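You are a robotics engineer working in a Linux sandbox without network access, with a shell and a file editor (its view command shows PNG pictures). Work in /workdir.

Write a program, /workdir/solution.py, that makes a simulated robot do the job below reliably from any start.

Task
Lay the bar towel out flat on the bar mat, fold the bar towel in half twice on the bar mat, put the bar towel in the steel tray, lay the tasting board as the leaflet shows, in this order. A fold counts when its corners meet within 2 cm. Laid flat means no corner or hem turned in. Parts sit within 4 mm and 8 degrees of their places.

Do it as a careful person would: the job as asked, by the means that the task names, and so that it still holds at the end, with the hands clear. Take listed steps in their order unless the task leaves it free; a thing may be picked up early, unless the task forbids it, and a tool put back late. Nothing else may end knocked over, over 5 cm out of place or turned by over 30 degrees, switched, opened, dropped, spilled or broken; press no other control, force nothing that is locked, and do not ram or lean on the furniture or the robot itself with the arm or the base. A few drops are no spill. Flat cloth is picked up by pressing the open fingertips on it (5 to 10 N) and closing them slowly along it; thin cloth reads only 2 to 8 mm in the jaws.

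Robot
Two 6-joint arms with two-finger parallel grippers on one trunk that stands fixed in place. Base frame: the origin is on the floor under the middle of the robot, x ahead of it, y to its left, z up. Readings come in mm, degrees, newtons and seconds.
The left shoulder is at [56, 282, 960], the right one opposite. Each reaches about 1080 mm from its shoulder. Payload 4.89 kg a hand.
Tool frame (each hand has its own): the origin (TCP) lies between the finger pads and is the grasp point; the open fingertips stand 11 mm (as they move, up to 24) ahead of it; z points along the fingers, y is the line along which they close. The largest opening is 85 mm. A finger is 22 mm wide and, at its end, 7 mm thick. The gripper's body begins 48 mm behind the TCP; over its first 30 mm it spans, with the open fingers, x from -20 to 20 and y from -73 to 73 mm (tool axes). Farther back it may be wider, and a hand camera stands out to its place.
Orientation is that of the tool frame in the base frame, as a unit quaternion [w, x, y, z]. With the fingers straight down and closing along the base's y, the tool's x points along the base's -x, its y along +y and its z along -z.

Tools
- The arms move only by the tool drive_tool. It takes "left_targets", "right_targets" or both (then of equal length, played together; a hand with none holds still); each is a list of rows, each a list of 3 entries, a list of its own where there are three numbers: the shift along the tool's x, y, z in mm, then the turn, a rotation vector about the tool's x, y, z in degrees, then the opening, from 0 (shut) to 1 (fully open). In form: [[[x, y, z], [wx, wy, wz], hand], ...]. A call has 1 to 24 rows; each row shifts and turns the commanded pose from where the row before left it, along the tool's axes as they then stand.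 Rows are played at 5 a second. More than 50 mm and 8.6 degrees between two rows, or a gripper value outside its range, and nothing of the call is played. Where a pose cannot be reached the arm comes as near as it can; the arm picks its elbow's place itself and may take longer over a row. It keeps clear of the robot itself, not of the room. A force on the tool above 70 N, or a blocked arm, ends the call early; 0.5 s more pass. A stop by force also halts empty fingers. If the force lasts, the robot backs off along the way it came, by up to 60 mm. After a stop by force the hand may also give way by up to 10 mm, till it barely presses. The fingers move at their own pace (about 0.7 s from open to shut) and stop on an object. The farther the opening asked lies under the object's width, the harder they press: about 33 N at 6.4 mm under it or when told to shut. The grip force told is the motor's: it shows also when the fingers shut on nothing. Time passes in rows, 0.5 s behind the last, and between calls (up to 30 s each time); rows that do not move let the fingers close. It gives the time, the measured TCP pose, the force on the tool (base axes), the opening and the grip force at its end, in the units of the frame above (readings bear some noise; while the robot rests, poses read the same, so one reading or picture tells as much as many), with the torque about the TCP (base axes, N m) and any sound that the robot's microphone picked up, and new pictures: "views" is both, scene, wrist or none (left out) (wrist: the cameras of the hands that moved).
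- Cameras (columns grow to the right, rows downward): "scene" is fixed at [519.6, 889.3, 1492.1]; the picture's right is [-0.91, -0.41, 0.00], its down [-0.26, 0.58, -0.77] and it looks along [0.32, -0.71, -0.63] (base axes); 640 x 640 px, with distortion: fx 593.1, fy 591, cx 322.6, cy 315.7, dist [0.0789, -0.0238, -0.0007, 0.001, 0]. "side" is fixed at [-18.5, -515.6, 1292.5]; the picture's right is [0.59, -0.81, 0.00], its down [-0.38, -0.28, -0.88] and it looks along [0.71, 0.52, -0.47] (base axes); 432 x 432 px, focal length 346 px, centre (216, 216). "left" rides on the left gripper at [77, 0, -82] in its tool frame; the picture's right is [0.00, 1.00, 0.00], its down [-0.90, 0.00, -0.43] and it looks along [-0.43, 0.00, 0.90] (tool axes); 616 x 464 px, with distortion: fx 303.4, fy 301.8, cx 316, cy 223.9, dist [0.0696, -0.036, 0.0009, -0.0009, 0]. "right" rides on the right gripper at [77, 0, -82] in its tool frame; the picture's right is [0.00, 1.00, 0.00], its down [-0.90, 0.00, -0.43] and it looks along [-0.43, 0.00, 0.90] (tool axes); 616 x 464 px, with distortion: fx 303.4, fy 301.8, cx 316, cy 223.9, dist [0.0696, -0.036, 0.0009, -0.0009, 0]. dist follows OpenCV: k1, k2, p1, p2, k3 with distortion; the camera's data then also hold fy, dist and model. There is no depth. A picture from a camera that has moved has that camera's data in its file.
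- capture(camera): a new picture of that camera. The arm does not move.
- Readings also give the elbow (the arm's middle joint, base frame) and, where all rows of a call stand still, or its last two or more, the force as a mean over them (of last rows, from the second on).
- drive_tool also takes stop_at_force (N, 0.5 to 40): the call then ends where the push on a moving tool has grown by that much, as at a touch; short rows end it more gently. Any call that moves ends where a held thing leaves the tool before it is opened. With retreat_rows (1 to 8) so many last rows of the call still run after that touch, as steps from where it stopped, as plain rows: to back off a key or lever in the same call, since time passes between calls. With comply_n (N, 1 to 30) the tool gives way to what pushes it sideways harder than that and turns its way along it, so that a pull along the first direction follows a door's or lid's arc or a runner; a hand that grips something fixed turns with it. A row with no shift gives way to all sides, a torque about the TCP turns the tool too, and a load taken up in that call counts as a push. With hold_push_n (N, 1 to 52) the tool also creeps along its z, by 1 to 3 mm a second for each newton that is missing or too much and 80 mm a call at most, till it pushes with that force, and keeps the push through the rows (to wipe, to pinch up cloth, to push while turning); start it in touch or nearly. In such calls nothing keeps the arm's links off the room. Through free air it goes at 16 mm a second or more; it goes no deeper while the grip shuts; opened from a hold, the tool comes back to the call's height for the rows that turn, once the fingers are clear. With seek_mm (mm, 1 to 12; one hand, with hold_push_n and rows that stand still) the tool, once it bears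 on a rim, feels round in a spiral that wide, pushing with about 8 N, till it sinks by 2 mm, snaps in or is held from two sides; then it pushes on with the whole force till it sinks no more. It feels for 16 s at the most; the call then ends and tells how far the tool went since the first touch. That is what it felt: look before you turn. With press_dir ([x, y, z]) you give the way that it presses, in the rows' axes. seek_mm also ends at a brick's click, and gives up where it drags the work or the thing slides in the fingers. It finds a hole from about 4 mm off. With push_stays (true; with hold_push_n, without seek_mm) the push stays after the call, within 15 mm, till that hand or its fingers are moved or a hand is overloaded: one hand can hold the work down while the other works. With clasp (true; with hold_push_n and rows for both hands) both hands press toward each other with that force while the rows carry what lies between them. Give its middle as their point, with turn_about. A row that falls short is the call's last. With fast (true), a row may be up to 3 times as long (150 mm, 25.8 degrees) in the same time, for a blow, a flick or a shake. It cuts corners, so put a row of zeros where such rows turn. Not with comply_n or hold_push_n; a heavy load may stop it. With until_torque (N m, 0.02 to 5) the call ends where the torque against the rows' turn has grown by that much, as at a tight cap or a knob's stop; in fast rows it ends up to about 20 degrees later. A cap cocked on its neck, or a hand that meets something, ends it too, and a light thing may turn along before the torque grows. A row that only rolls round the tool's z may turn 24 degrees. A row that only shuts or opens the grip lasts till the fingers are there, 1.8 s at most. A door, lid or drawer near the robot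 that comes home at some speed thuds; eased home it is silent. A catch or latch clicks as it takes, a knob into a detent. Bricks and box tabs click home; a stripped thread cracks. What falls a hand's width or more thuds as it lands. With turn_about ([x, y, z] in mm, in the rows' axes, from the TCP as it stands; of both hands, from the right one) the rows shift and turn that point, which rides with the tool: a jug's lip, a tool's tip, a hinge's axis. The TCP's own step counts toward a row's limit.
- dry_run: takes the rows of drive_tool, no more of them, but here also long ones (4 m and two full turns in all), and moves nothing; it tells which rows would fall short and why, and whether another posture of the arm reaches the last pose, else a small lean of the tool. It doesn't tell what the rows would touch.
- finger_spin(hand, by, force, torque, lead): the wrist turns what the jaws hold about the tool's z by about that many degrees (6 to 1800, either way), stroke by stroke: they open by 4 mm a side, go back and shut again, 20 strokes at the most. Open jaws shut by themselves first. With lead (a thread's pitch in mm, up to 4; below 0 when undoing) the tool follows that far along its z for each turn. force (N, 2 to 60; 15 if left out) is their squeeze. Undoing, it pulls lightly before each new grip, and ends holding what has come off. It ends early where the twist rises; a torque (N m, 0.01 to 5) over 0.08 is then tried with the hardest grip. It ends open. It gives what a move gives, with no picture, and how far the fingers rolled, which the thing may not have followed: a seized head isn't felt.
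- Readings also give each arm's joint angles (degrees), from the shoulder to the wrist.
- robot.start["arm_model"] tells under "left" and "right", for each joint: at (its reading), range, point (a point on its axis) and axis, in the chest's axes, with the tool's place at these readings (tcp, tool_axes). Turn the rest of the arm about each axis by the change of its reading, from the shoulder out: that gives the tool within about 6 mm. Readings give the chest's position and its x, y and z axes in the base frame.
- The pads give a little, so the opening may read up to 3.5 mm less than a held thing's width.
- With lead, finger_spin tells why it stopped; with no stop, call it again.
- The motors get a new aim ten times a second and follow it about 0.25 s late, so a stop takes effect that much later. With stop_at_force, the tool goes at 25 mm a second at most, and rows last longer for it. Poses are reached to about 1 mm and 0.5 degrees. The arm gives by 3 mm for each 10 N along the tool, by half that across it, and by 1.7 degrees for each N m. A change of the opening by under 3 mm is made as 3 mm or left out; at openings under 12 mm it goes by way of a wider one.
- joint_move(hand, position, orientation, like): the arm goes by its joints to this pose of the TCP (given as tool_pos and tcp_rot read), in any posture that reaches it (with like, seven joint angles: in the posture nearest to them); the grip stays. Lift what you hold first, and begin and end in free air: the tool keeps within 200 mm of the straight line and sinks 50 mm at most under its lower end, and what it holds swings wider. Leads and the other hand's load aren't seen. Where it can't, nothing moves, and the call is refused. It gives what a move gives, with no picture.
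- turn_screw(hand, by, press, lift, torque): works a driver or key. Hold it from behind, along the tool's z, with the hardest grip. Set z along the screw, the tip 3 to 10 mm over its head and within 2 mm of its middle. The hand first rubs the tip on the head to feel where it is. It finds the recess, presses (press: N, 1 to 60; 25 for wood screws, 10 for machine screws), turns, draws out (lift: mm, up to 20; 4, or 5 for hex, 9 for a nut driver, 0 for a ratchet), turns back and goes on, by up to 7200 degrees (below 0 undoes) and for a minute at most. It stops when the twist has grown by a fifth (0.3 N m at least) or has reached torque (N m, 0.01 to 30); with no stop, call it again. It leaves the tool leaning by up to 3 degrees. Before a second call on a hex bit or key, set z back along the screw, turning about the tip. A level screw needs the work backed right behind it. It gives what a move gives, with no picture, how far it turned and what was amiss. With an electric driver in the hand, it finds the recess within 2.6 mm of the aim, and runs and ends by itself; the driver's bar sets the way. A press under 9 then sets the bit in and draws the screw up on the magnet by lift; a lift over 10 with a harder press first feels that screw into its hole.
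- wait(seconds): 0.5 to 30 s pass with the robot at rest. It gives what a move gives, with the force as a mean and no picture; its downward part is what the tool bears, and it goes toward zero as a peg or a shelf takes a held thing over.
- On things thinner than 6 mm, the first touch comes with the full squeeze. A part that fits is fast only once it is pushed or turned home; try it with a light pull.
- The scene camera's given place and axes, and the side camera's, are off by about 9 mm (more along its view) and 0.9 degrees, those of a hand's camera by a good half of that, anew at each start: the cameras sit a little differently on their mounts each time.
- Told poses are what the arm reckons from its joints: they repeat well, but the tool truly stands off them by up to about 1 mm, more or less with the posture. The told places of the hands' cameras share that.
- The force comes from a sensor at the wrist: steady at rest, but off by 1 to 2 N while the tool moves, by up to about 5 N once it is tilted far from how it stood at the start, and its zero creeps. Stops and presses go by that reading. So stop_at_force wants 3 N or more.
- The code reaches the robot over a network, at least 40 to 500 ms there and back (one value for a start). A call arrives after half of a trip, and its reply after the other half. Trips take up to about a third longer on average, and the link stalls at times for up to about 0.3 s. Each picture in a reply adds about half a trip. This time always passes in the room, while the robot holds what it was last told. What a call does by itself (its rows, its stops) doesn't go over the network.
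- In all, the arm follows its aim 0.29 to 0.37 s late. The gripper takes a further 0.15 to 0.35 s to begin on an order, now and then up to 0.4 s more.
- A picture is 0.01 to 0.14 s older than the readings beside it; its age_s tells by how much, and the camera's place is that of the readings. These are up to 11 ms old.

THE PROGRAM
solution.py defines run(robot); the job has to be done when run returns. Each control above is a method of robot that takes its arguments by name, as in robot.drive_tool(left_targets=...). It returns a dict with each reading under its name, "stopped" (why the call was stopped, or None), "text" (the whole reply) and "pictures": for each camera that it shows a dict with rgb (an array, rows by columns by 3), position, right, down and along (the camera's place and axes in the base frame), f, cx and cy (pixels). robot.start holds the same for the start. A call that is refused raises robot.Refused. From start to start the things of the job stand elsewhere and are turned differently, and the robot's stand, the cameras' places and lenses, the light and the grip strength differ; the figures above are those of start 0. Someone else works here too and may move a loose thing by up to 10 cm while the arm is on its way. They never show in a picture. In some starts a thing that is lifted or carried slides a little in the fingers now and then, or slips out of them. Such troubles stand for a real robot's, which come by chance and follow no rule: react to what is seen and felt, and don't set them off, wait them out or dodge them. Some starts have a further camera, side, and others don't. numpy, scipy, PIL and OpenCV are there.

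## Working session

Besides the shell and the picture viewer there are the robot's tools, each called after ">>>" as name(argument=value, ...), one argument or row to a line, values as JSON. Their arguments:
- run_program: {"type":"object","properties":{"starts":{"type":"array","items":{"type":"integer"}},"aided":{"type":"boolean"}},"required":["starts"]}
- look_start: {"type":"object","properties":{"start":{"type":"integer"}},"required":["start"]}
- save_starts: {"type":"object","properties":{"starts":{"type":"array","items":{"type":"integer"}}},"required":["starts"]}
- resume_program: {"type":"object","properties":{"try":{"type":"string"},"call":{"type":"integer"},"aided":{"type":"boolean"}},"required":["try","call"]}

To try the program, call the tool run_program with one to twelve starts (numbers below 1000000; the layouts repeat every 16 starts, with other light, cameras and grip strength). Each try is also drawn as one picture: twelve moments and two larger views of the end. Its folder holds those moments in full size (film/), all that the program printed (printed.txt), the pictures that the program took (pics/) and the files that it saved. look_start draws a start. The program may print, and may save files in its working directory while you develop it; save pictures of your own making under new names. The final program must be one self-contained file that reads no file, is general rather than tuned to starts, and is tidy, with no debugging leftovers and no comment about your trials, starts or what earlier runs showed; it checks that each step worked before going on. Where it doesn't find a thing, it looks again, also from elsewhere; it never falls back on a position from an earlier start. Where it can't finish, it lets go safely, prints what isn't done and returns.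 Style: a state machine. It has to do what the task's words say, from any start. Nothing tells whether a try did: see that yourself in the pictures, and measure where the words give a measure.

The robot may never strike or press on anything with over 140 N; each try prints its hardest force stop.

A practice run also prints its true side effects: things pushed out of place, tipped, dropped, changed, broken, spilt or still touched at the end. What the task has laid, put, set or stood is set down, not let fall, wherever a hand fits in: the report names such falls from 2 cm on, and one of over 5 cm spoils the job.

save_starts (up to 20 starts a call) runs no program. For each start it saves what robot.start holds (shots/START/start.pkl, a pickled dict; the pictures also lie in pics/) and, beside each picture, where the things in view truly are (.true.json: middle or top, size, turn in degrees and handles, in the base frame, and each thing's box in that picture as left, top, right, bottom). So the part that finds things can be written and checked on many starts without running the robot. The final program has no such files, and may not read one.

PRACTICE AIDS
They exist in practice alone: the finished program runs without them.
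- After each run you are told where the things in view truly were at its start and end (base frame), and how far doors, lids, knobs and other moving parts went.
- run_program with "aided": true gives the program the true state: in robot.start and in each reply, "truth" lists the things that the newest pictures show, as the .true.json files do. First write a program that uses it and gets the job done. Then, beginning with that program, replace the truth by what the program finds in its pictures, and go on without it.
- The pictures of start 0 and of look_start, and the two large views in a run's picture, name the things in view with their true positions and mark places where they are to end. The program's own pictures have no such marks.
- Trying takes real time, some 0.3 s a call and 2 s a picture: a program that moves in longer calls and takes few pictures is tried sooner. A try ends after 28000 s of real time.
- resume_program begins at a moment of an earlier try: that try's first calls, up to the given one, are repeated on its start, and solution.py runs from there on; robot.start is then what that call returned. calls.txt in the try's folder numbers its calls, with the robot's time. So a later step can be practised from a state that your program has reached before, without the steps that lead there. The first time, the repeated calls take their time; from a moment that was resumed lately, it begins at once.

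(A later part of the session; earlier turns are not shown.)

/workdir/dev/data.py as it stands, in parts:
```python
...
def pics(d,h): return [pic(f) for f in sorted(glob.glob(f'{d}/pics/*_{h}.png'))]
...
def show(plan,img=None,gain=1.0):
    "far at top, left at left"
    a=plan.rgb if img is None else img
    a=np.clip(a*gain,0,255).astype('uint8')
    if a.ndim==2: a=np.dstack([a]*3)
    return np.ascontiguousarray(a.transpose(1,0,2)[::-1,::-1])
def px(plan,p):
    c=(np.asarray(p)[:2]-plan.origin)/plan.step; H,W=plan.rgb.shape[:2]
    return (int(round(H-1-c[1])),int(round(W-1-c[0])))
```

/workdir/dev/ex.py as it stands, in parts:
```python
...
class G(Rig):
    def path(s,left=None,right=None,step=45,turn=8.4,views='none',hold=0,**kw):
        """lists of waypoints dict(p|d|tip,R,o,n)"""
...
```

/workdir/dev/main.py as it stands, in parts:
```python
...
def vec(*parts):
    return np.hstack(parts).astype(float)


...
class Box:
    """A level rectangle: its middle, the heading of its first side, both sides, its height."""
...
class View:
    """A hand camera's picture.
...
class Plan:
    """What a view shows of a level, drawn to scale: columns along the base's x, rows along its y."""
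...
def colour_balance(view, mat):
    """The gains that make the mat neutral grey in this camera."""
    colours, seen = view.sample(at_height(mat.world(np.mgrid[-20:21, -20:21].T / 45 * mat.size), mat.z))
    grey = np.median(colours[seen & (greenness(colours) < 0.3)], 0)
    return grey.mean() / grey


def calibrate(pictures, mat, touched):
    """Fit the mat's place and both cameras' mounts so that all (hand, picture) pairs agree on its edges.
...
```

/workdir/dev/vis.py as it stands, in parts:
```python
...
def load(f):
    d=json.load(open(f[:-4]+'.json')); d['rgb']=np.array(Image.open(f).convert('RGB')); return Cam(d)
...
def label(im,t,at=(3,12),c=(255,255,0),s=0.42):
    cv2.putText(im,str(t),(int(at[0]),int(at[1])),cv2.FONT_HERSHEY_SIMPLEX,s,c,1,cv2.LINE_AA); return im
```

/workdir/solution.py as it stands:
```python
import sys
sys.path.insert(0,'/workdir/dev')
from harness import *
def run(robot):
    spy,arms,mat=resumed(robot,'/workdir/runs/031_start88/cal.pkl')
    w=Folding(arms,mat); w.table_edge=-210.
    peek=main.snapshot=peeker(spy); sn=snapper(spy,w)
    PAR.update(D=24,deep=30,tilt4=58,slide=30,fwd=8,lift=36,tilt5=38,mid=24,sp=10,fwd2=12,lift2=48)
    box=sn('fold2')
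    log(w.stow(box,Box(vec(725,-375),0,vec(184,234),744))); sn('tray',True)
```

View /workdir/view/m.png

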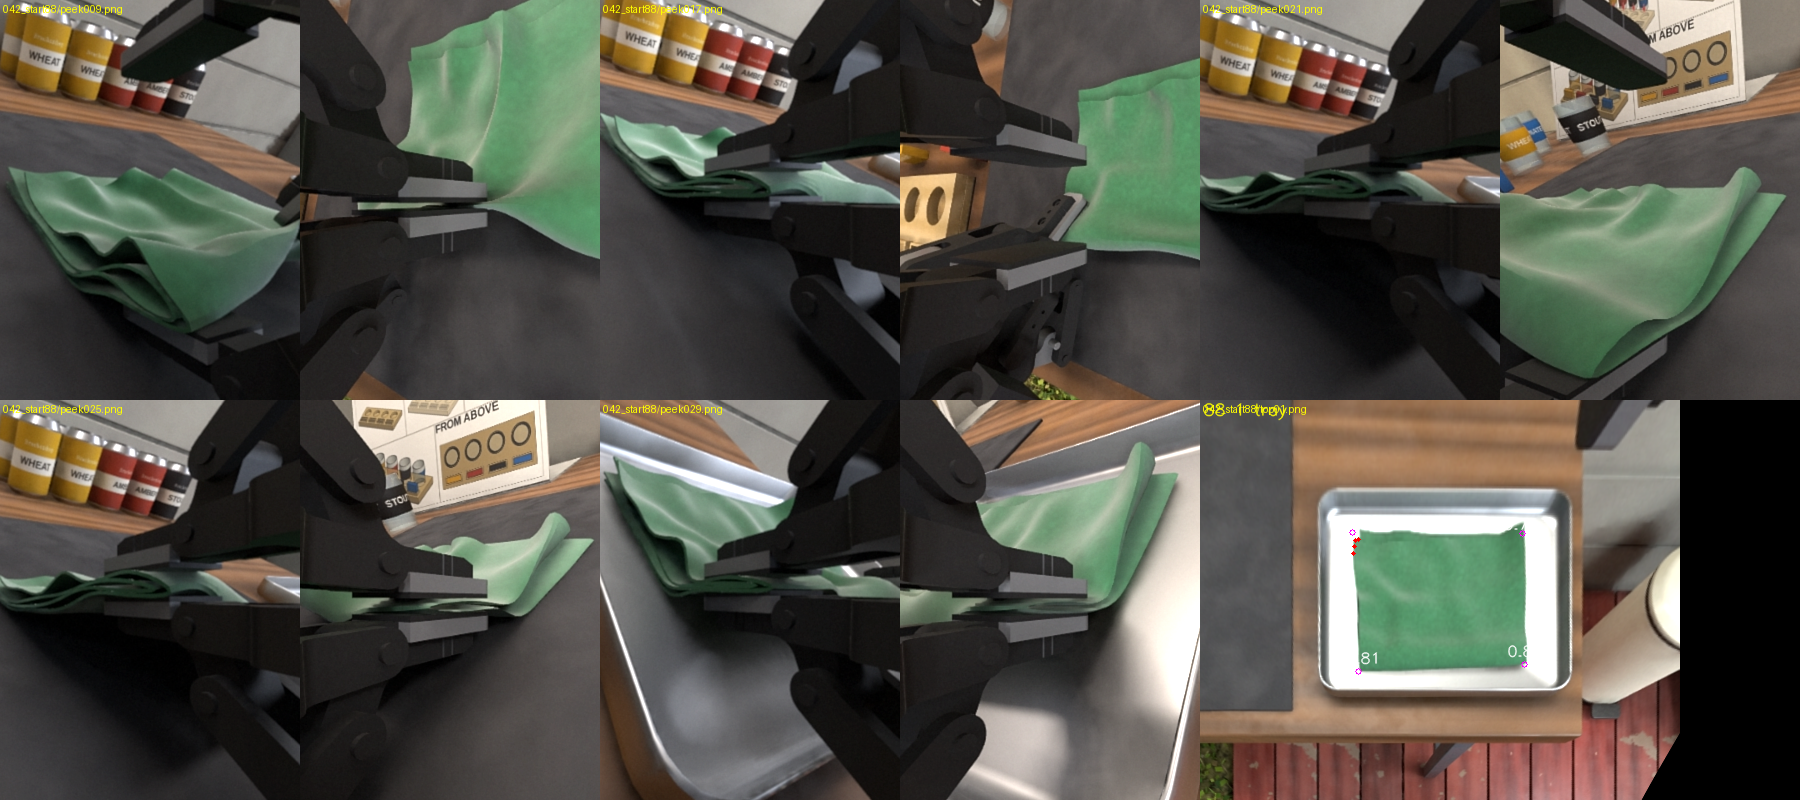

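```bash
cd /workdir; cat dev/data.py dev/mont.py dev/pick.py; ls runs/009_start48 runs/009_start48/pics; cat runs/009_start48/solution.py; python3 -c "
import pickle
t=pickle.load(open('runs/009_start48/truth.pkl','rb'))
print(type(t))
import pprint
pprint.pprint(t if not isinstance(t,list) else t[:3],width=200)
" | cut -c1-400 | head -80
```

```text
import json,glob,pickle,numpy as np
from PIL import Image
from vis import grid,label
np.set_printoptions(precision=1,suppress=True,linewidth=170)
def pic(f):
    d=json.load(open(f[:-4]+'.json')); d['rgb']=np.array(Image.open(f).convert('RGB')); return d
def pics(d,h): return [pic(f) for f in sorted(glob.glob(f'{d}/pics/*_{h}.png'))]
def runs(n): return sorted(glob.glob(f'/workdir/runs/{n}_*'),key=lambda d:int(d.split('start')[-1]))
def show(plan,img=None,gain=1.0):
    "far at top, left at left"
    a=plan.rgb if img is None else img
    a=np.clip(a*gain,0,255).astype('uint8')
    if a.ndim==2: a=np.dstack([a]*3)
    return np.ascontiguousarray(a.transpose(1,0,2)[::-1,::-1])
def px(plan,p):
    c=(np.asarray(p)[:2]-plan.origin)/plan.step; H,W=plan.rgb.shape[:2]
    return (int(round(H-1-c[1])),int(round(W-1-c[0])))
import sys,os
from PIL import Image,ImageDraw
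def mont(files,out,cols=3,scale=1.0,crop=None):
    ims=[]
    for f in files:
        im=Image.open(f).convert('RGB')
        if crop: im=im.crop(crop)
        if scale!=1: im=im.resize((int(im.width*scale),int(im.height*scale)),Image.LANCZOS)
        ImageDraw.Draw(im).text((3,3),'/'.join(f.split('/')[-3::2]),fill=(255,255,0)); ims.append(im)
    w=max(i.width for i in ims); h=max(i.height for i in ims); rows=-(-len(ims)//cols)
    M=Image.new('RGB',(w*min(cols,len(ims)),h*rows))
    for k,i in enumerate(ims): M.paste(i,((k%cols)*w,(k//cols)*h))
    M.save(out)
if __name__=='__main__':
    a=sys.argv[1:]; o={}
    while a[0].startswith('-'):
        k=a.pop(0); v=a.pop(0)
        if k=='-c': o['cols']=int(v)
        if k=='-s': o['scale']=float(v)
        if k=='-r': o['crop']=tuple(map(int,v.split(',')))
        if k=='-o': o['out']=v
    o.setdefault('out','/workdir/view/m.png'); mont(a,**o)
import sys,glob
sys.path.insert(0,'/workdir/dev')
from mont import mont
# usage: pick.py run starts(comma|all) cam:index[,cam:index] [scale] [cols] [crop]
run,starts,specs=sys.argv[1:4]
ds=sorted(glob.glob(f'/workdir/runs/{run}_*'),key=lambda d:int(d.split('start')[-1].split('_')[0])) if starts=='all' else [glob.glob(f'/workdir/runs/{run}_*start{s}')[0] for s in starts.split(',')]
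fs=[]
for d in ds:
    for sp in specs.split(','):
        c,i=sp.split(':'); L=sorted(glob.glob(f'{d}/pics/*_{c}.png'))
        try: fs.append(L[int(i)])
        except IndexError: fs.append(L[0])
a=sys.argv[4:]
mont(fs,'/workdir/view/m.png',scale=float(a[0]) if a else 0.6,cols=int(a[1]) if len(a)>1 else len(specs.split(',')),crop=tuple(map(int,a[2].split(','))) if len(a)>2 else None)
runs/009_start48:
calls.txt
film
film.png
log.txt
pics
printed.txt
solution.py
truth.pkl

runs/009_start48/pics:
000_left.json
000_left.png
000_right.json
000_right.png
000_scene.json
000_scene.png
000_side.json
000_side.png
001_left.json
001_left.png
001_right.json
001_right.png
002_left.json
002_left.png
002_right.json
002_right.png
004_left.json
004_left.png
004_right.json
004_right.png
005_left.json
005_left.png
005_right.json
005_right.png
007_left.json
007_left.png
007_right.json
007_right.png
008_left.json
008_left.png
009_left.json
009_left.png
011_left.json
011_left.png
012_left.json
012_left.png
013_left.json
013_left.png
015_left.json
015_left.png
016_left.json
016_left.png
import sys,os,time,pickle
sys.path.insert(0,'/workdir/dev')
from ex import *
def run(robot):
    g=G(robot); T=[]
    def both(f): 
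        r=g.path(left=f(1),right=f(-1),views='wrist'); T.append(r.get('truth'))
    both(lambda s:dict(p=[640,300*s,1060],R=down(0,20)))
    both(lambda s:dict(p=[790,280*s,1020],R=down(70*s)))
    both(lambda s:dict(p=[790,280*s,940],R=down(-70*s)))
    both(lambda s:dict(p=[790,400*s,1020],R=ori(0,22,-90*s)))
    both(lambda s:dict(p=[720,130*s,1080],R=down()))
    for p,R in [([860,330,960],down(0,25)),([860,290,930],down()),([860,480,930],down()),([800,400,900],down(0,10)),([700,370,870],down(0,-10)),([720,300,850],down(0,-10)),([720,440,850],down(0,-10))]:
        r=g.path(left=dict(p=p,R=R),views='wrist'); T.append(r.get('truth'))
    pickle.dump(T,open('truth.pkl','wb'))
<class 'list'>
[[{'centre': [945.0, -341.0, 761.0],
   'corners': [[973.0, -240.0, 746.0], [872.0, -274.0, 741.0], [936.0, -432.0, 753.0], [985.0, -422.0, 744.0]],
   'lies_open': 0.2,
   'name': 'bar towel',
   'own_corners': [[885.0, -362.0, 741.0], [950.0, -431.0, 759.0], [985.0, -422.0, 744.0], [872.0, -274.0, 741.0]],
   'top_z': 805.0},
  {'name': 'bar mat', 'size': [430.0, 370.0], 'top': [800.0, -10.0, 744.0], 'yaw': -90.0},
  {'name': 'towel tray', 'size': [234.0, 184.0], 'top': [725.0, -375.0, 744.0], 'yaw': -90.0},
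  {'centre': [897.0, 330.0, 776.0], 'foot_top_z': [740.0, 812.0], 'name': 'yellow taster glass', 'size': [47.0, 47.0, 72.0], 'tilt': 0, 'yaw': -69.0},
  {'centre': [850.0, 413.0, 756.0], 'foot_top_z': [740.0, 772.0], 'name': 'yellow name block', 'size': [45.0, 13.0, 32.0], 'tilt': 0, 'yaw': -92.0},
  {'centre': [783.0, 565.0, 776.0], 'foot_top_z': [740.0, 812.0], 'name': 'red taster glass', 'size': [47.0, 47.0, 72.0], 'tilt': 0, 'yaw': -75.0},
  {'centre': [839.0, 244.0, 756.0], 'foot_top_z': [740.0, 772.0], 'name': 'red name block', 'size': [45.0, 13.0, 32.0], 'tilt': 0, 'yaw': -122.0},
  {'centre': [905.0, 250.0, 776.0], 'foot_top_z': [740.0, 812.0], 'name': 'black taster glass', 'size': [47.0, 47.0, 72.0], 'tilt': 0, 'yaw': -104.0},
  {'centre': [809.0, 465.0, 756.0], 'foot_top_z': [740.0, 772.0], 'name': 'black name block', 'size': [45.0, 13.0, 32.0], 'tilt': 0, 'yaw': -112.0},
  {'centre': [928.0, 400.0, 776.0], 'foot_top_z': [740.0, 812.0], 'name': 'blue taster glass', 'size': [47.0, 47.0, 72.0], 'tilt': 0, 'yaw': -86.0},
  {'centre': [807.0, 364.0, 756.0], 'foot_top_z': [740.0, 772.0], 'name': 'blue name block', 'size': [45.0, 13.0, 32.0], 'tilt': 0, 'yaw': -97.0},
  {'centre': [705.0, 370.0, 755.0], 'foot_top_z': [740.0, 770.0], 'name': 'tasting board', 'size': [270.0, 110.0, 30.0], 'tilt': 0, 'yaw': -90.0},
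  {'centre': [725.0, -375.0, 751.0], 'foot_top_z': [740.0, 762.0], 'name': 'steel tray', 'size': [240.0, 190.0, 22.0], 'tilt': 0, 'yaw': -90.0}],
 [{'centre': [945.0, -341.0, 761.0],
   'corners': [[973.0, -240.0, 746.0], [872.0, -274.0, 741.0], [936.0, -432.0, 753.0], [985.0, -422.0, 744.0]],
   'lies_open': 0.2,
   'name': 'bar towel',
   'own_corners': [[885.0, -362.0, 741.0], [950.0, -431.0, 759.0], [985.0, -422.0, 744.0], [872.0, -274.0, 741.0]],
   'top_z': 805.0},
  {'name': 'bar mat', 'size': [430.0, 370.0], 'top': [800.0, -10.0, 744.0], 'yaw': -90.0},
  {'name': 'towel tray', 'size': [234.0, 184.0], 'top': [725.0, -375.0, 744.0], 'yaw': -90.0},
  {'centre': [897.0, 330.0, 776.0], 'foot_top_z': [740.0, 812.0], 'name': 'yellow taster glass', 'size': [47.0, 47.0, 72.0], 'tilt': 0, 'yaw': -69.0},
  {'centre': [850.0, 413.0, 756.0], 'foot_top_z': [740.0, 772.0], 'name': 'yellow name block', 'size': [45.0, 13.0, 32.0], 'tilt': 0, 'yaw': -92.0},
  {'centre': [783.0, 565.0, 776.0], 'foot_top_z': [740.0, 812.0], 'name': 'red taster glass', 'size': [47.0, 47.0, 72.0], 'tilt': 0, 'yaw': -75.0},
  {'centre': [839.0, 244.0, 756.0], 'foot_top_z': [740.0, 772.0], 'name': 'red name block', 'size': [45.0, 13.0, 32.0], 'tilt': 0, 'yaw': -122.0},
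  {'centre': [905.0, 250.0, 776.0], 'foot_top_z': [740.0, 812.0], 'name': 'black taster glass', 'size': [47.0, 47.0, 72.0], 'tilt': 0, 'yaw': -104.0},
  {'centre': [809.0, 465.0, 756.0], 'foot_top_z': [740.0, 772.0], 'name': 'black name block', 'size': [45.0, 13.0, 32.0], 'tilt': 0, 'yaw': -112.0},
  {'centre': [928.0, 400.0, 776.0], 'foot_top_z': [740.0, 812.0], 'name': 'blue taster glass', 'size': [47.0, 47.0, 72.0], 'tilt': 0, 'yaw': -86.0},
  {'centre': [807.0, 364.0, 756.0], 'foot_top_z': [740.0, 772.0], 'name': 'blue name block', 'size': [45.0, 13.0, 32.0], 'tilt': 0, 'yaw': -97.0},
  {'centre': [705.0, 370.0, 755.0], 'foot_top_z': [740.0, 770.0], 'name': 'tasting board', 'size': [270.0, 110.0, 30.0], 'tilt': 0, 'yaw': -90.0},
  {'centre': [725.0, -375.0, 751.0], 'foot_top_z': [740.0, 762.0], 'name': 'steel tray', 'size': [240.0, 190.0, 22.0], 'tilt': 0, 'yaw': -90.0},
  {'centre': [1141.0, 322.0, 873.0], 'foot_top_z': [740.0, 1005.0], 'name': 'leaflet', 'size': [420.0, 193.0, 265.0], 'tilt': 0, 'yaw': -100.0},
  {'centre': [1145.0, -264.0, 797.0], 'foot_top_z': [740.0, 855.0], 'name': 'amber beer can', 'size': [66.0, 66.0, 115.0], 'tilt': 0, 'yaw': -71.0},
  {'centre': [1145.0, -346.0, 797.0], 'foot_top_z': [740.0, 855.0], 'name': 'amber beer can', 'size': [66.0, 66.0, 115.0], 'tilt': 0, 'yaw': -105.0}],
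 [{'centre': [945.0, -341.0, 761.0],
   'corners': [[973.0, -240.0, 746.0], [872.0, -274.0, 741.0], [936.0, -432.0, 753.0], [985.0, -422.0, 744.0]],
   'lies_open': 0.2,
   'name': 'bar towel',
   'own_corners': [[885.0, -362.0, 741.0], [950.0, -431.0, 759.0], [985.0, -422.0, 744.0], [872.0, -274.0, 741.0]],
   'top_z': 805.0},
  {'name': 'bar mat', 'size': [430.0, 370.0], 'top': [800.0, -10.0, 744.0], 'yaw': -90.0},
  {'name': 'towel tray', 'size': [234.0, 184.0], 'top': [725.0, -375.0, 744.0], 'yaw': -90.0},
  {'centre': [897.0, 330.0, 776.0], 'foot_top_z': [740.0, 812.0], 'name': 'yellow taster glass', 'size': [47.0, 47.0, 72.0], 'tilt': 0, 'yaw': -69.0},
  {'centre': [850.0, 413.0, 756.0], 'foot_top_z': [740.0, 772.0], 'name': 'yellow name block', 'size': [45.0, 13.0, 32.0], 'tilt': 0, 'yaw': -92.0},
  {'centre': [783.0, 565.0, 776.0], 'foot_top_z': [740.0, 812.0], 'name': 'red taster glass', 'size': [47.0, 47.0, 72.0], 'tilt': 0, 'yaw': -75.0},
  {'centre': [839.0, 244.0, 756.0], 'foot_top_z': [740.0, 772.0], 'name': 'red name block', 'size': [45.0, 13.0, 32.0], 'tilt': 0, 'yaw': -122.0},
  {'centre': [905.0, 250.0, 776.0], 'foot_top_z': [740.0, 812.0], 'name': 'black taster glass', 'size': [47.0, 47.0, 72.0], 'tilt': 0, 'yaw': -104.0},
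  {'centre': [809.0, 465.0, 756.0], 'foot_top_z': [740.0, 772.0], 'name': 'black name block', 'size': [45.0, 13.0, 32.0], 'tilt': 0, 'yaw': -112.0},
  {'centre': [928.0, 400.0, 776.0], 'foot_top_z': [740.0, 812.0], 'name': 'blue taster glass', 'size': [47.0, 47.0, 72.0], 'tilt': 0, 'yaw': -86.0},
  {'centre': [807.0, 364.0, 756.0], 'foot_top_z': [740.0, 772.0], 'name': 'blue name block', 'size': [45.0, 13.0, 32.0], 'tilt': 0, 'yaw': -97.0},
  {'centre': [725.0, -375.0, 751.0], 'foot_top_z': [740.0, 762.0], 'name': 'steel tray', 'size': [240.0, 190.0, 22.0], 'tilt': 0, 'yaw': -90.0},
  {'centre': [705.0, 370.0, 755.0], 'foot_top_z': [740.0, 770.0], 'name': 'tasting board', 'size': [270.0, 110.0, 30.0], 'tilt': 0, 'yaw': -90.0},
  {'centre': [1141.0, 322.0, 873.0], 'foot_top_z': [740.0, 1005.0], 'name': 'leaflet', 'size': [420.0, 193.0, 265.0], 'tilt': 0, 'yaw': -100.0},
  {'centre': [1145.0, -264.0, 797.0], 'foot_top_z': [740.0, 855.0], 'name': 'amber beer can', 'size': [66.0, 66.0, 115.0], 'tilt': 0, 'yaw': -71.0},
  {'centre': [1145.0, -346.0, 797.0], 'foot_top_z': [740.0, 855.0], 'name': 'amber beer can', 'size': [66.0, 66.0, 115.0], 'tilt': 0, 'yaw': -105.0}]]
```

```bash
cd /workdir; python3 dev/pick.py 009 48 left:6,left:7,left:8,left:9,left:10,left:11 1.0 3; cp view/m.png view/m1.png; python3 - <<'E'
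import pickle,glob
for d in sorted(glob.glob('/workdir/runs/009_*')):
    T=pickle.load(open(d+'/truth.pkl','rb'))
    D={}
    for t in T:
        for o in t: D[o['name']]=o
    print(d[-2:],' '.join(f"{n.split()[0][:3]}{'G' if 'glass' in n else 'B'}({o['centre'][0]:.0f},{o['centre'][1]:.0f},{o['yaw']:.0f})" for n,o in D.items() if 'glass' in n or 'block' in n), D['leaflet']['centre'],D['leaflet']['yaw'])
E
```

```text
48 yelG(897,330,-69) yelB(850,413,-92) redG(783,565,-75) redB(839,244,-122) blaG(905,250,-104) blaB(809,465,-112) bluG(928,400,-86) bluB(807,364,-97) [1141.0, 322.0, 873.0] -100.0
49 yelG(930,329,-81) yelB(849,390,-112) redG(944,486,-79) redB(800,247,-99) blaG(954,247,-100) blaB(843,460,-49) bluG(951,413,-109) bluB(820,312,-109) [1115.0, 355.0, 873.0] -96.0
50 yelG(902,350,-88) yelB(817,400,-75) redG(800,558,-74) redB(821,246,-89) blaG(891,227,-83) blaB(826,482,-92) bluG(891,470,-103) bluB(794,323,-101) [1085.0, 352.0, 873.0] -82.0
51 yelG(871,341,-93) yelB(929,344,-120) redG(891,544,-57) redB(821,230,-93) blaG(873,248,-84) blaB(822,449,-70) bluG(908,436,-66) bluB(804,319,-119) [1081.0, 288.0, 873.0] -90.0
52 yelG(920,331,-107) yelB(828,399,-109) redG(842,567,-74) redB(860,258,-106) blaG(928,248,-95) blaB(842,496,-120) bluG(892,417,-96) bluB(795,243,-109) [1080.0, 300.0, 873.0] -87.0
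53 yelG(938,353,-81) yelB(875,358,-107) redG(959,512,-91) redB(800,259,-108) blaG(905,234,-62) blaB(796,512,-62) bluG(920,436,-113) bluB(805,371,-108) [1131.0, 324.0, 873.0] -100.0
54 yelG(934,344,-85) yelB(861,363,-108) redG(905,523,-56) redB(848,233,-87) blaG(923,246,-122) blaB(822,529,-113) bluG(883,443,-100) bluB(808,378,-90) [1107.0, 317.0, 873.0] -96.0
55 yelG(915,321,-89) yelB(801,424,-74) redG(868,527,-96) redB(838,231,-115) blaG(898,225,-99) blaB(796,486,-89) bluG(878,392,-120) bluB(837,306,-76) [1102.0, 191.0, 873.0] -78.0
56 yelG(902,334,-111) yelB(793,395,-84) redG(935,518,-68) redB(787,236,-101) blaG(944,226,-124) blaB(898,432,-110) bluG(967,418,-104) bluB(838,288,-87) [1154.0, 272.0, 873.0] -84.0
57 yelG(965,345,-90) yelB(889,340,-70) redG(944,523,-81) redB(803,252,-75) blaG(879,237,-52) blaB(890,406,-126) bluG(970,414,-100) bluB(818,314,-124) [1129.0, 335.0, 873.0] -94.0
```

View /workdir/view/m1.png

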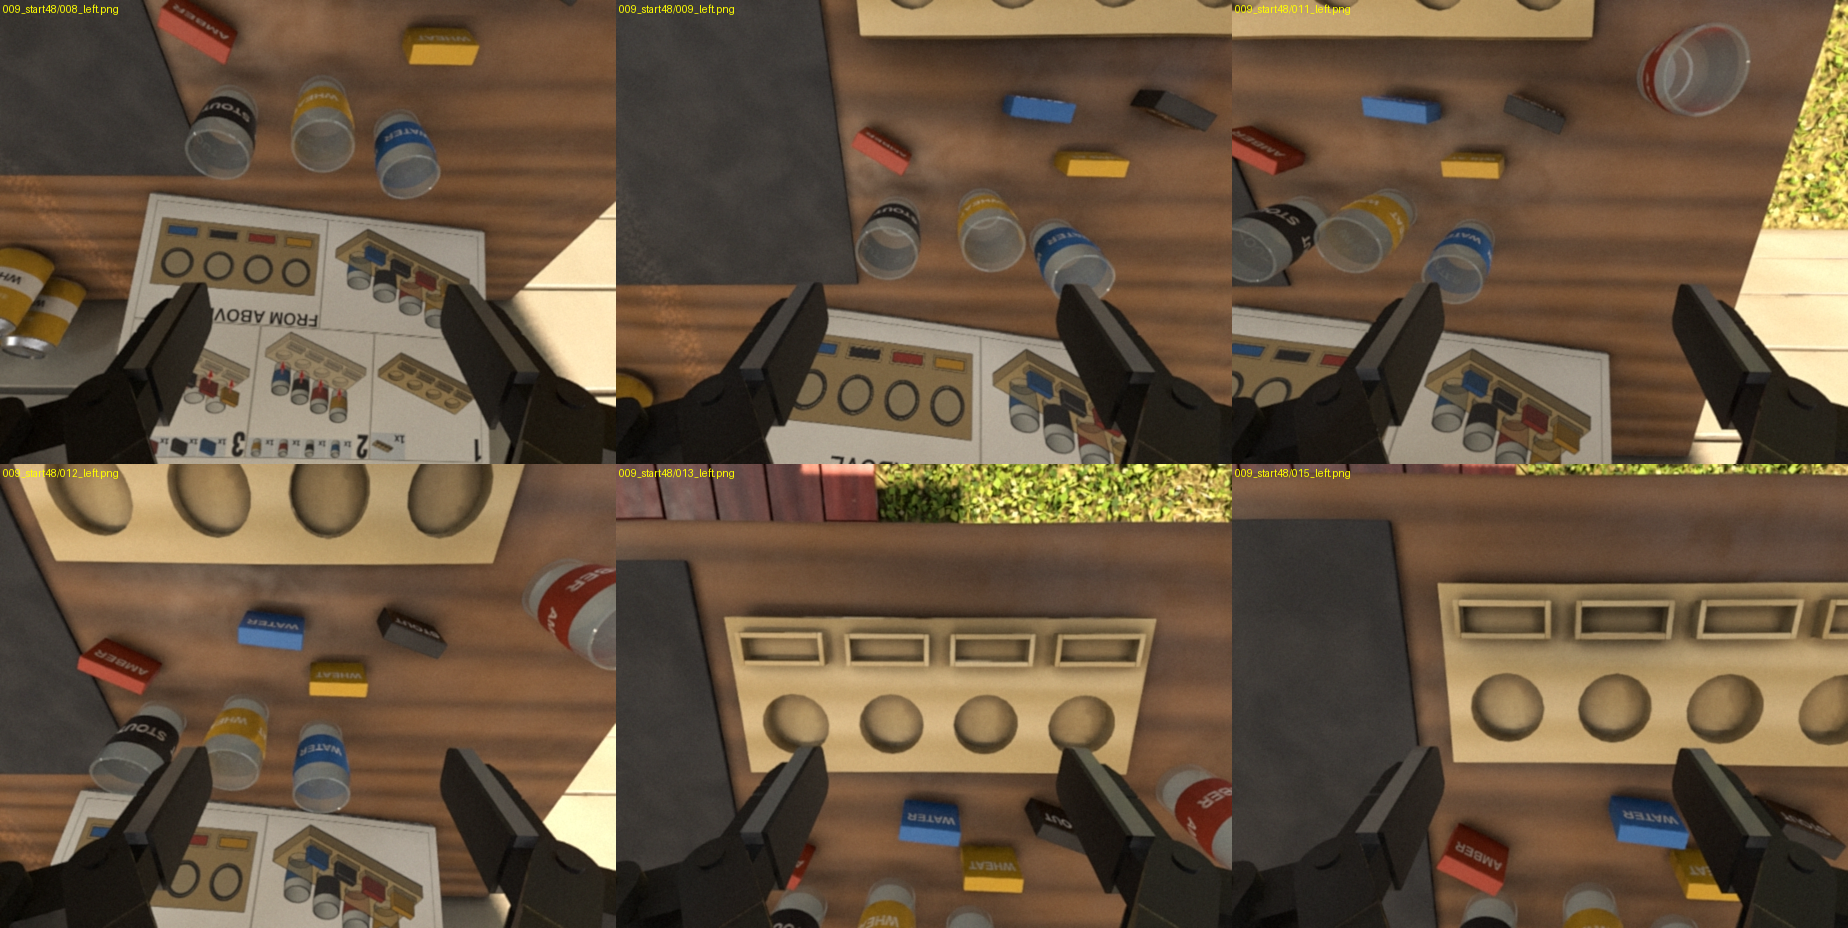

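```bash
cd /workdir; python3 - <<'E'
from PIL import Image
a=Image.open('runs/009_start50/pics/008_left.png').rotate(180).crop((100,0,520,300)).resize((1260,900),Image.LANCZOS)
b=Image.open('start0/pics/000_scene.png').resize((900,900),Image.LANCZOS)
M=Image.new('RGB',(2160,900)); M.paste(a,(0,0)); M.paste(b,(1260,0)); M.save('view/m.png')
E
ls start0 start0/pics shots/0 shots/0/pics; cat start0/pics/000_scene.json | head -50; python3 -c "
import json
for t in json.load(open('/workdir/shots/0/pics/000_scene.true.json')): print(t)
" | cut -c1-300
```

```text
shots/0:
pics
start.pkl

shots/0/pics:
000_left.json
000_left.png
000_left.true.json
000_right.json
000_right.png
000_right.true.json
000_scene.json
000_scene.png
000_scene.true.json
000_side.json
000_side.png
000_side.true.json

start0:
pics

start0/pics:
000_left.json
000_left.png
000_right.json
000_right.png
000_scene.json
000_scene.png
000_side.json
000_side.png
{"position": [519.6, 889.3, 1492.1], "right": [-0.9128, -0.4084, 0.0], "down": [-0.2587, 0.5783, -0.7737], "along": [0.316, -0.7063, -0.6335], "f": 593.1, "cx": 322.6, "cy": 315.7, "fy": 591.0, "dist": [0.0789, -0.0238, -0.0007, 0.001, 0], "model": "radial", "age_s": 0.124}time_s
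things
```

View /workdir/view/m.png

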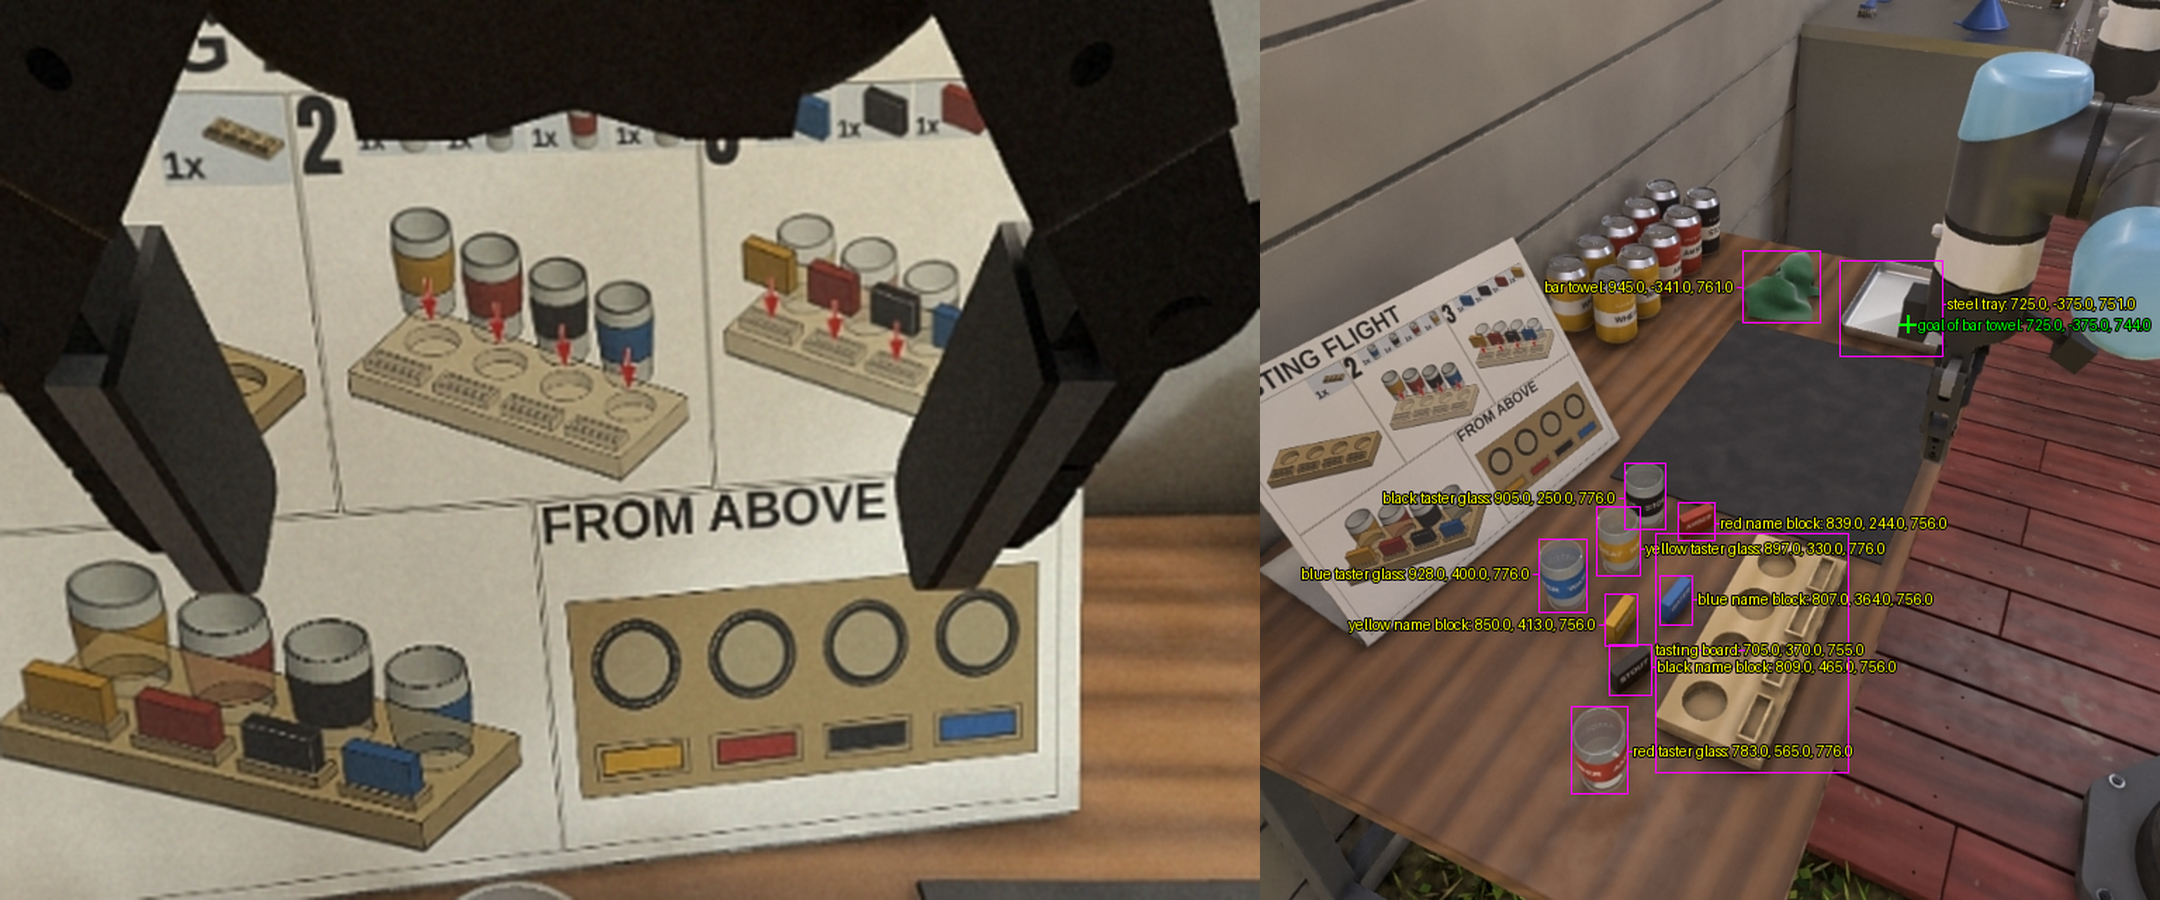

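```bash
cd /workdir; cat dev/t_cal.py | head -30; cat > dev/bdata.py <<'E'
import sys,os,pickle,glob
sys.path.insert(0,'/workdir/dev')
from main import *
from data import *
def load009(s):
    d=f'/workdir/runs/009_start{s}'
    L,R=pics(d,'left'),pics(d,'right')
    f=d+'/cal.pkl'
    if not os.path.exists(f):
        P=[('left',p) for p in L[1:6]]+[('right',p) for p in R[1:6]]
        mounts,mat,mis=calibrate(P,Box(vec(800,-10),0,vec(370,430),744),True)
        bal={h:colour_balance(View(p,mounts[h]),mat) for h,p in (('left',L[5]),('right',R[5]))}
        pickle.dump((mat,mounts,bal),open(f,'wb')); print(s,mat,mis)
    mat,mounts,bal=pickle.load(open(f,'rb'))
    T={}
    for t in pickle.load(open(d+'/truth.pkl','rb')):
        for o in t: T[o['name']]=o
    return [View(p,mounts['left'],bal['left']) for p in L],mat,T
E
cat > /tmp/a.py <<'E'
import sys; sys.path.insert(0,'/workdir/dev')
from bdata import *
ims=[]
for s in range(48,58): load009(s)
V,mat,T=load009(50)
for k in (10,11):
  row=[]
  for z in (762,770):
    p=Plan(V[k],(705,370),(65,145),z,step=0.33)
    im=show(p,gain=1.1).copy()
    for x in range(650,770,10): cv2.line(im,px(p,(x,228)),px(p,(x,232)),(255,0,0),1); label(im,str(x),(im.shape[1]-40,px(p,(x,230))[1]),s=0.35)
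    for y in range(230,520,10): cv2.line(im,px(p,(641,y)),px(p,(645,y)),(255,0,0),1)
    row.append(im)
  ims.append(np.hstack(row))
Image.fromarray(np.vstack(ims)).save('/workdir/view/m.png')
E
python3 /tmp/a.py
```

```text
from main import *; from data import *; import time
for d in runs('009'):
    L=pics(d,'left')[1:6]; R=pics(d,'right')[1:6]; t=time.time()
    m=mat_from_pair([View(L[4]),View(R[4])])
    mo,b,e=calibrate([('left',p) for p in L]+[('right',p) for p in R],m,False)
    bal={h:colour_balance(View(p,mo[h]),b) for h,p in (('left',L[4]),('right',R[4]))}
    t=Towel([View(L[4],mo['left'],bal['left']),View(R[4],mo['right'],bal['right'])],b.middle,(300,520),745)
    print(d[-2:],m.middle,m.size,round(m.z),b.middle,round(b.z,1),round(e,2),t.found and (t.middle,t.area,t.whole))
48 Box(middle=array([800.5,  -9.4]), angle=np.float64(-0.013195281685677594), size=array([368.7, 429.9]), z=744) 0.1448597433100432
49 Box(middle=array([799.4,  -8.3]), angle=np.float64(0.015608493165717678), size=array([369.1, 430.7]), z=744) 0.10871806192156244
50 Box(middle=array([798.9,  -9.1]), angle=np.float64(-0.0118007299643601), size=array([369. , 430.5]), z=744) 0.1249439761829104
51 Box(middle=array([799.9,  -8.5]), angle=np.float64(-0.026972861290593095), size=array([368.9, 430.5]), z=744) 0.16557165135203672
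52 Box(middle=array([800.4, -11.1]), angle=np.float64(0.05328907905505891), size=array([370.5, 431. ]), z=744) 0.16484212131310297
53 Box(middle=array([800.8,  -8.9]), angle=np.float64(0.014257029158873601), size=array([369.2, 430.9]), z=744) 0.12189693325011047
54 Box(middle=array([800.3,  -9.1]), angle=np.float64(0.006873670931642209), size=array([369.6, 431.4]), z=744) 0.1354213140654012
55 Box(middle=array([800.9, -10.1]), angle=np.float64(-0.07976801967363303), size=array([368.6, 429.8]), z=744) 0.12901606610321828
56 Box(middle=array([799.4,  -9.5]), angle=np.float64(-0.0031532501466677086), size=array([369.7, 430.5]), z=744) 0.1912763465728371
57 Box(middle=array([799. ,  -9.7]), angle=np.float64(-0.058586745871165496), size=array([369.3, 430.4]), z=744) 0.12360594545337976
```

View /workdir/view/m.png

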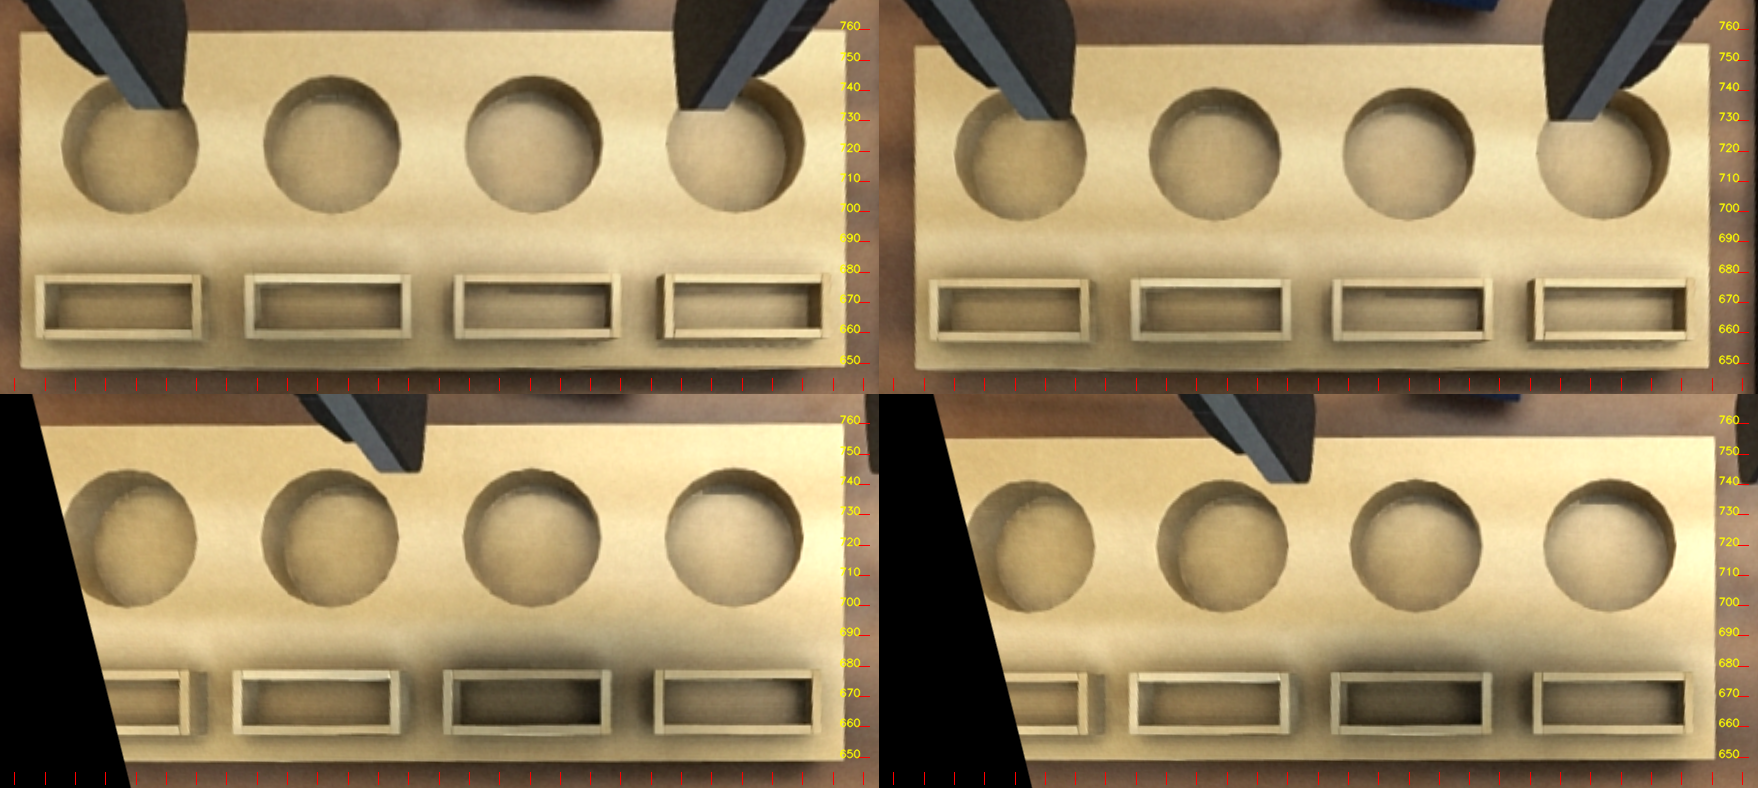

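```bash
cd /workdir; python3 dev/pick.py 009 49,51,52,53,54,55,56,57,50 left:9 1.0 3 0,0,616,400
```

```text
(no output)
```

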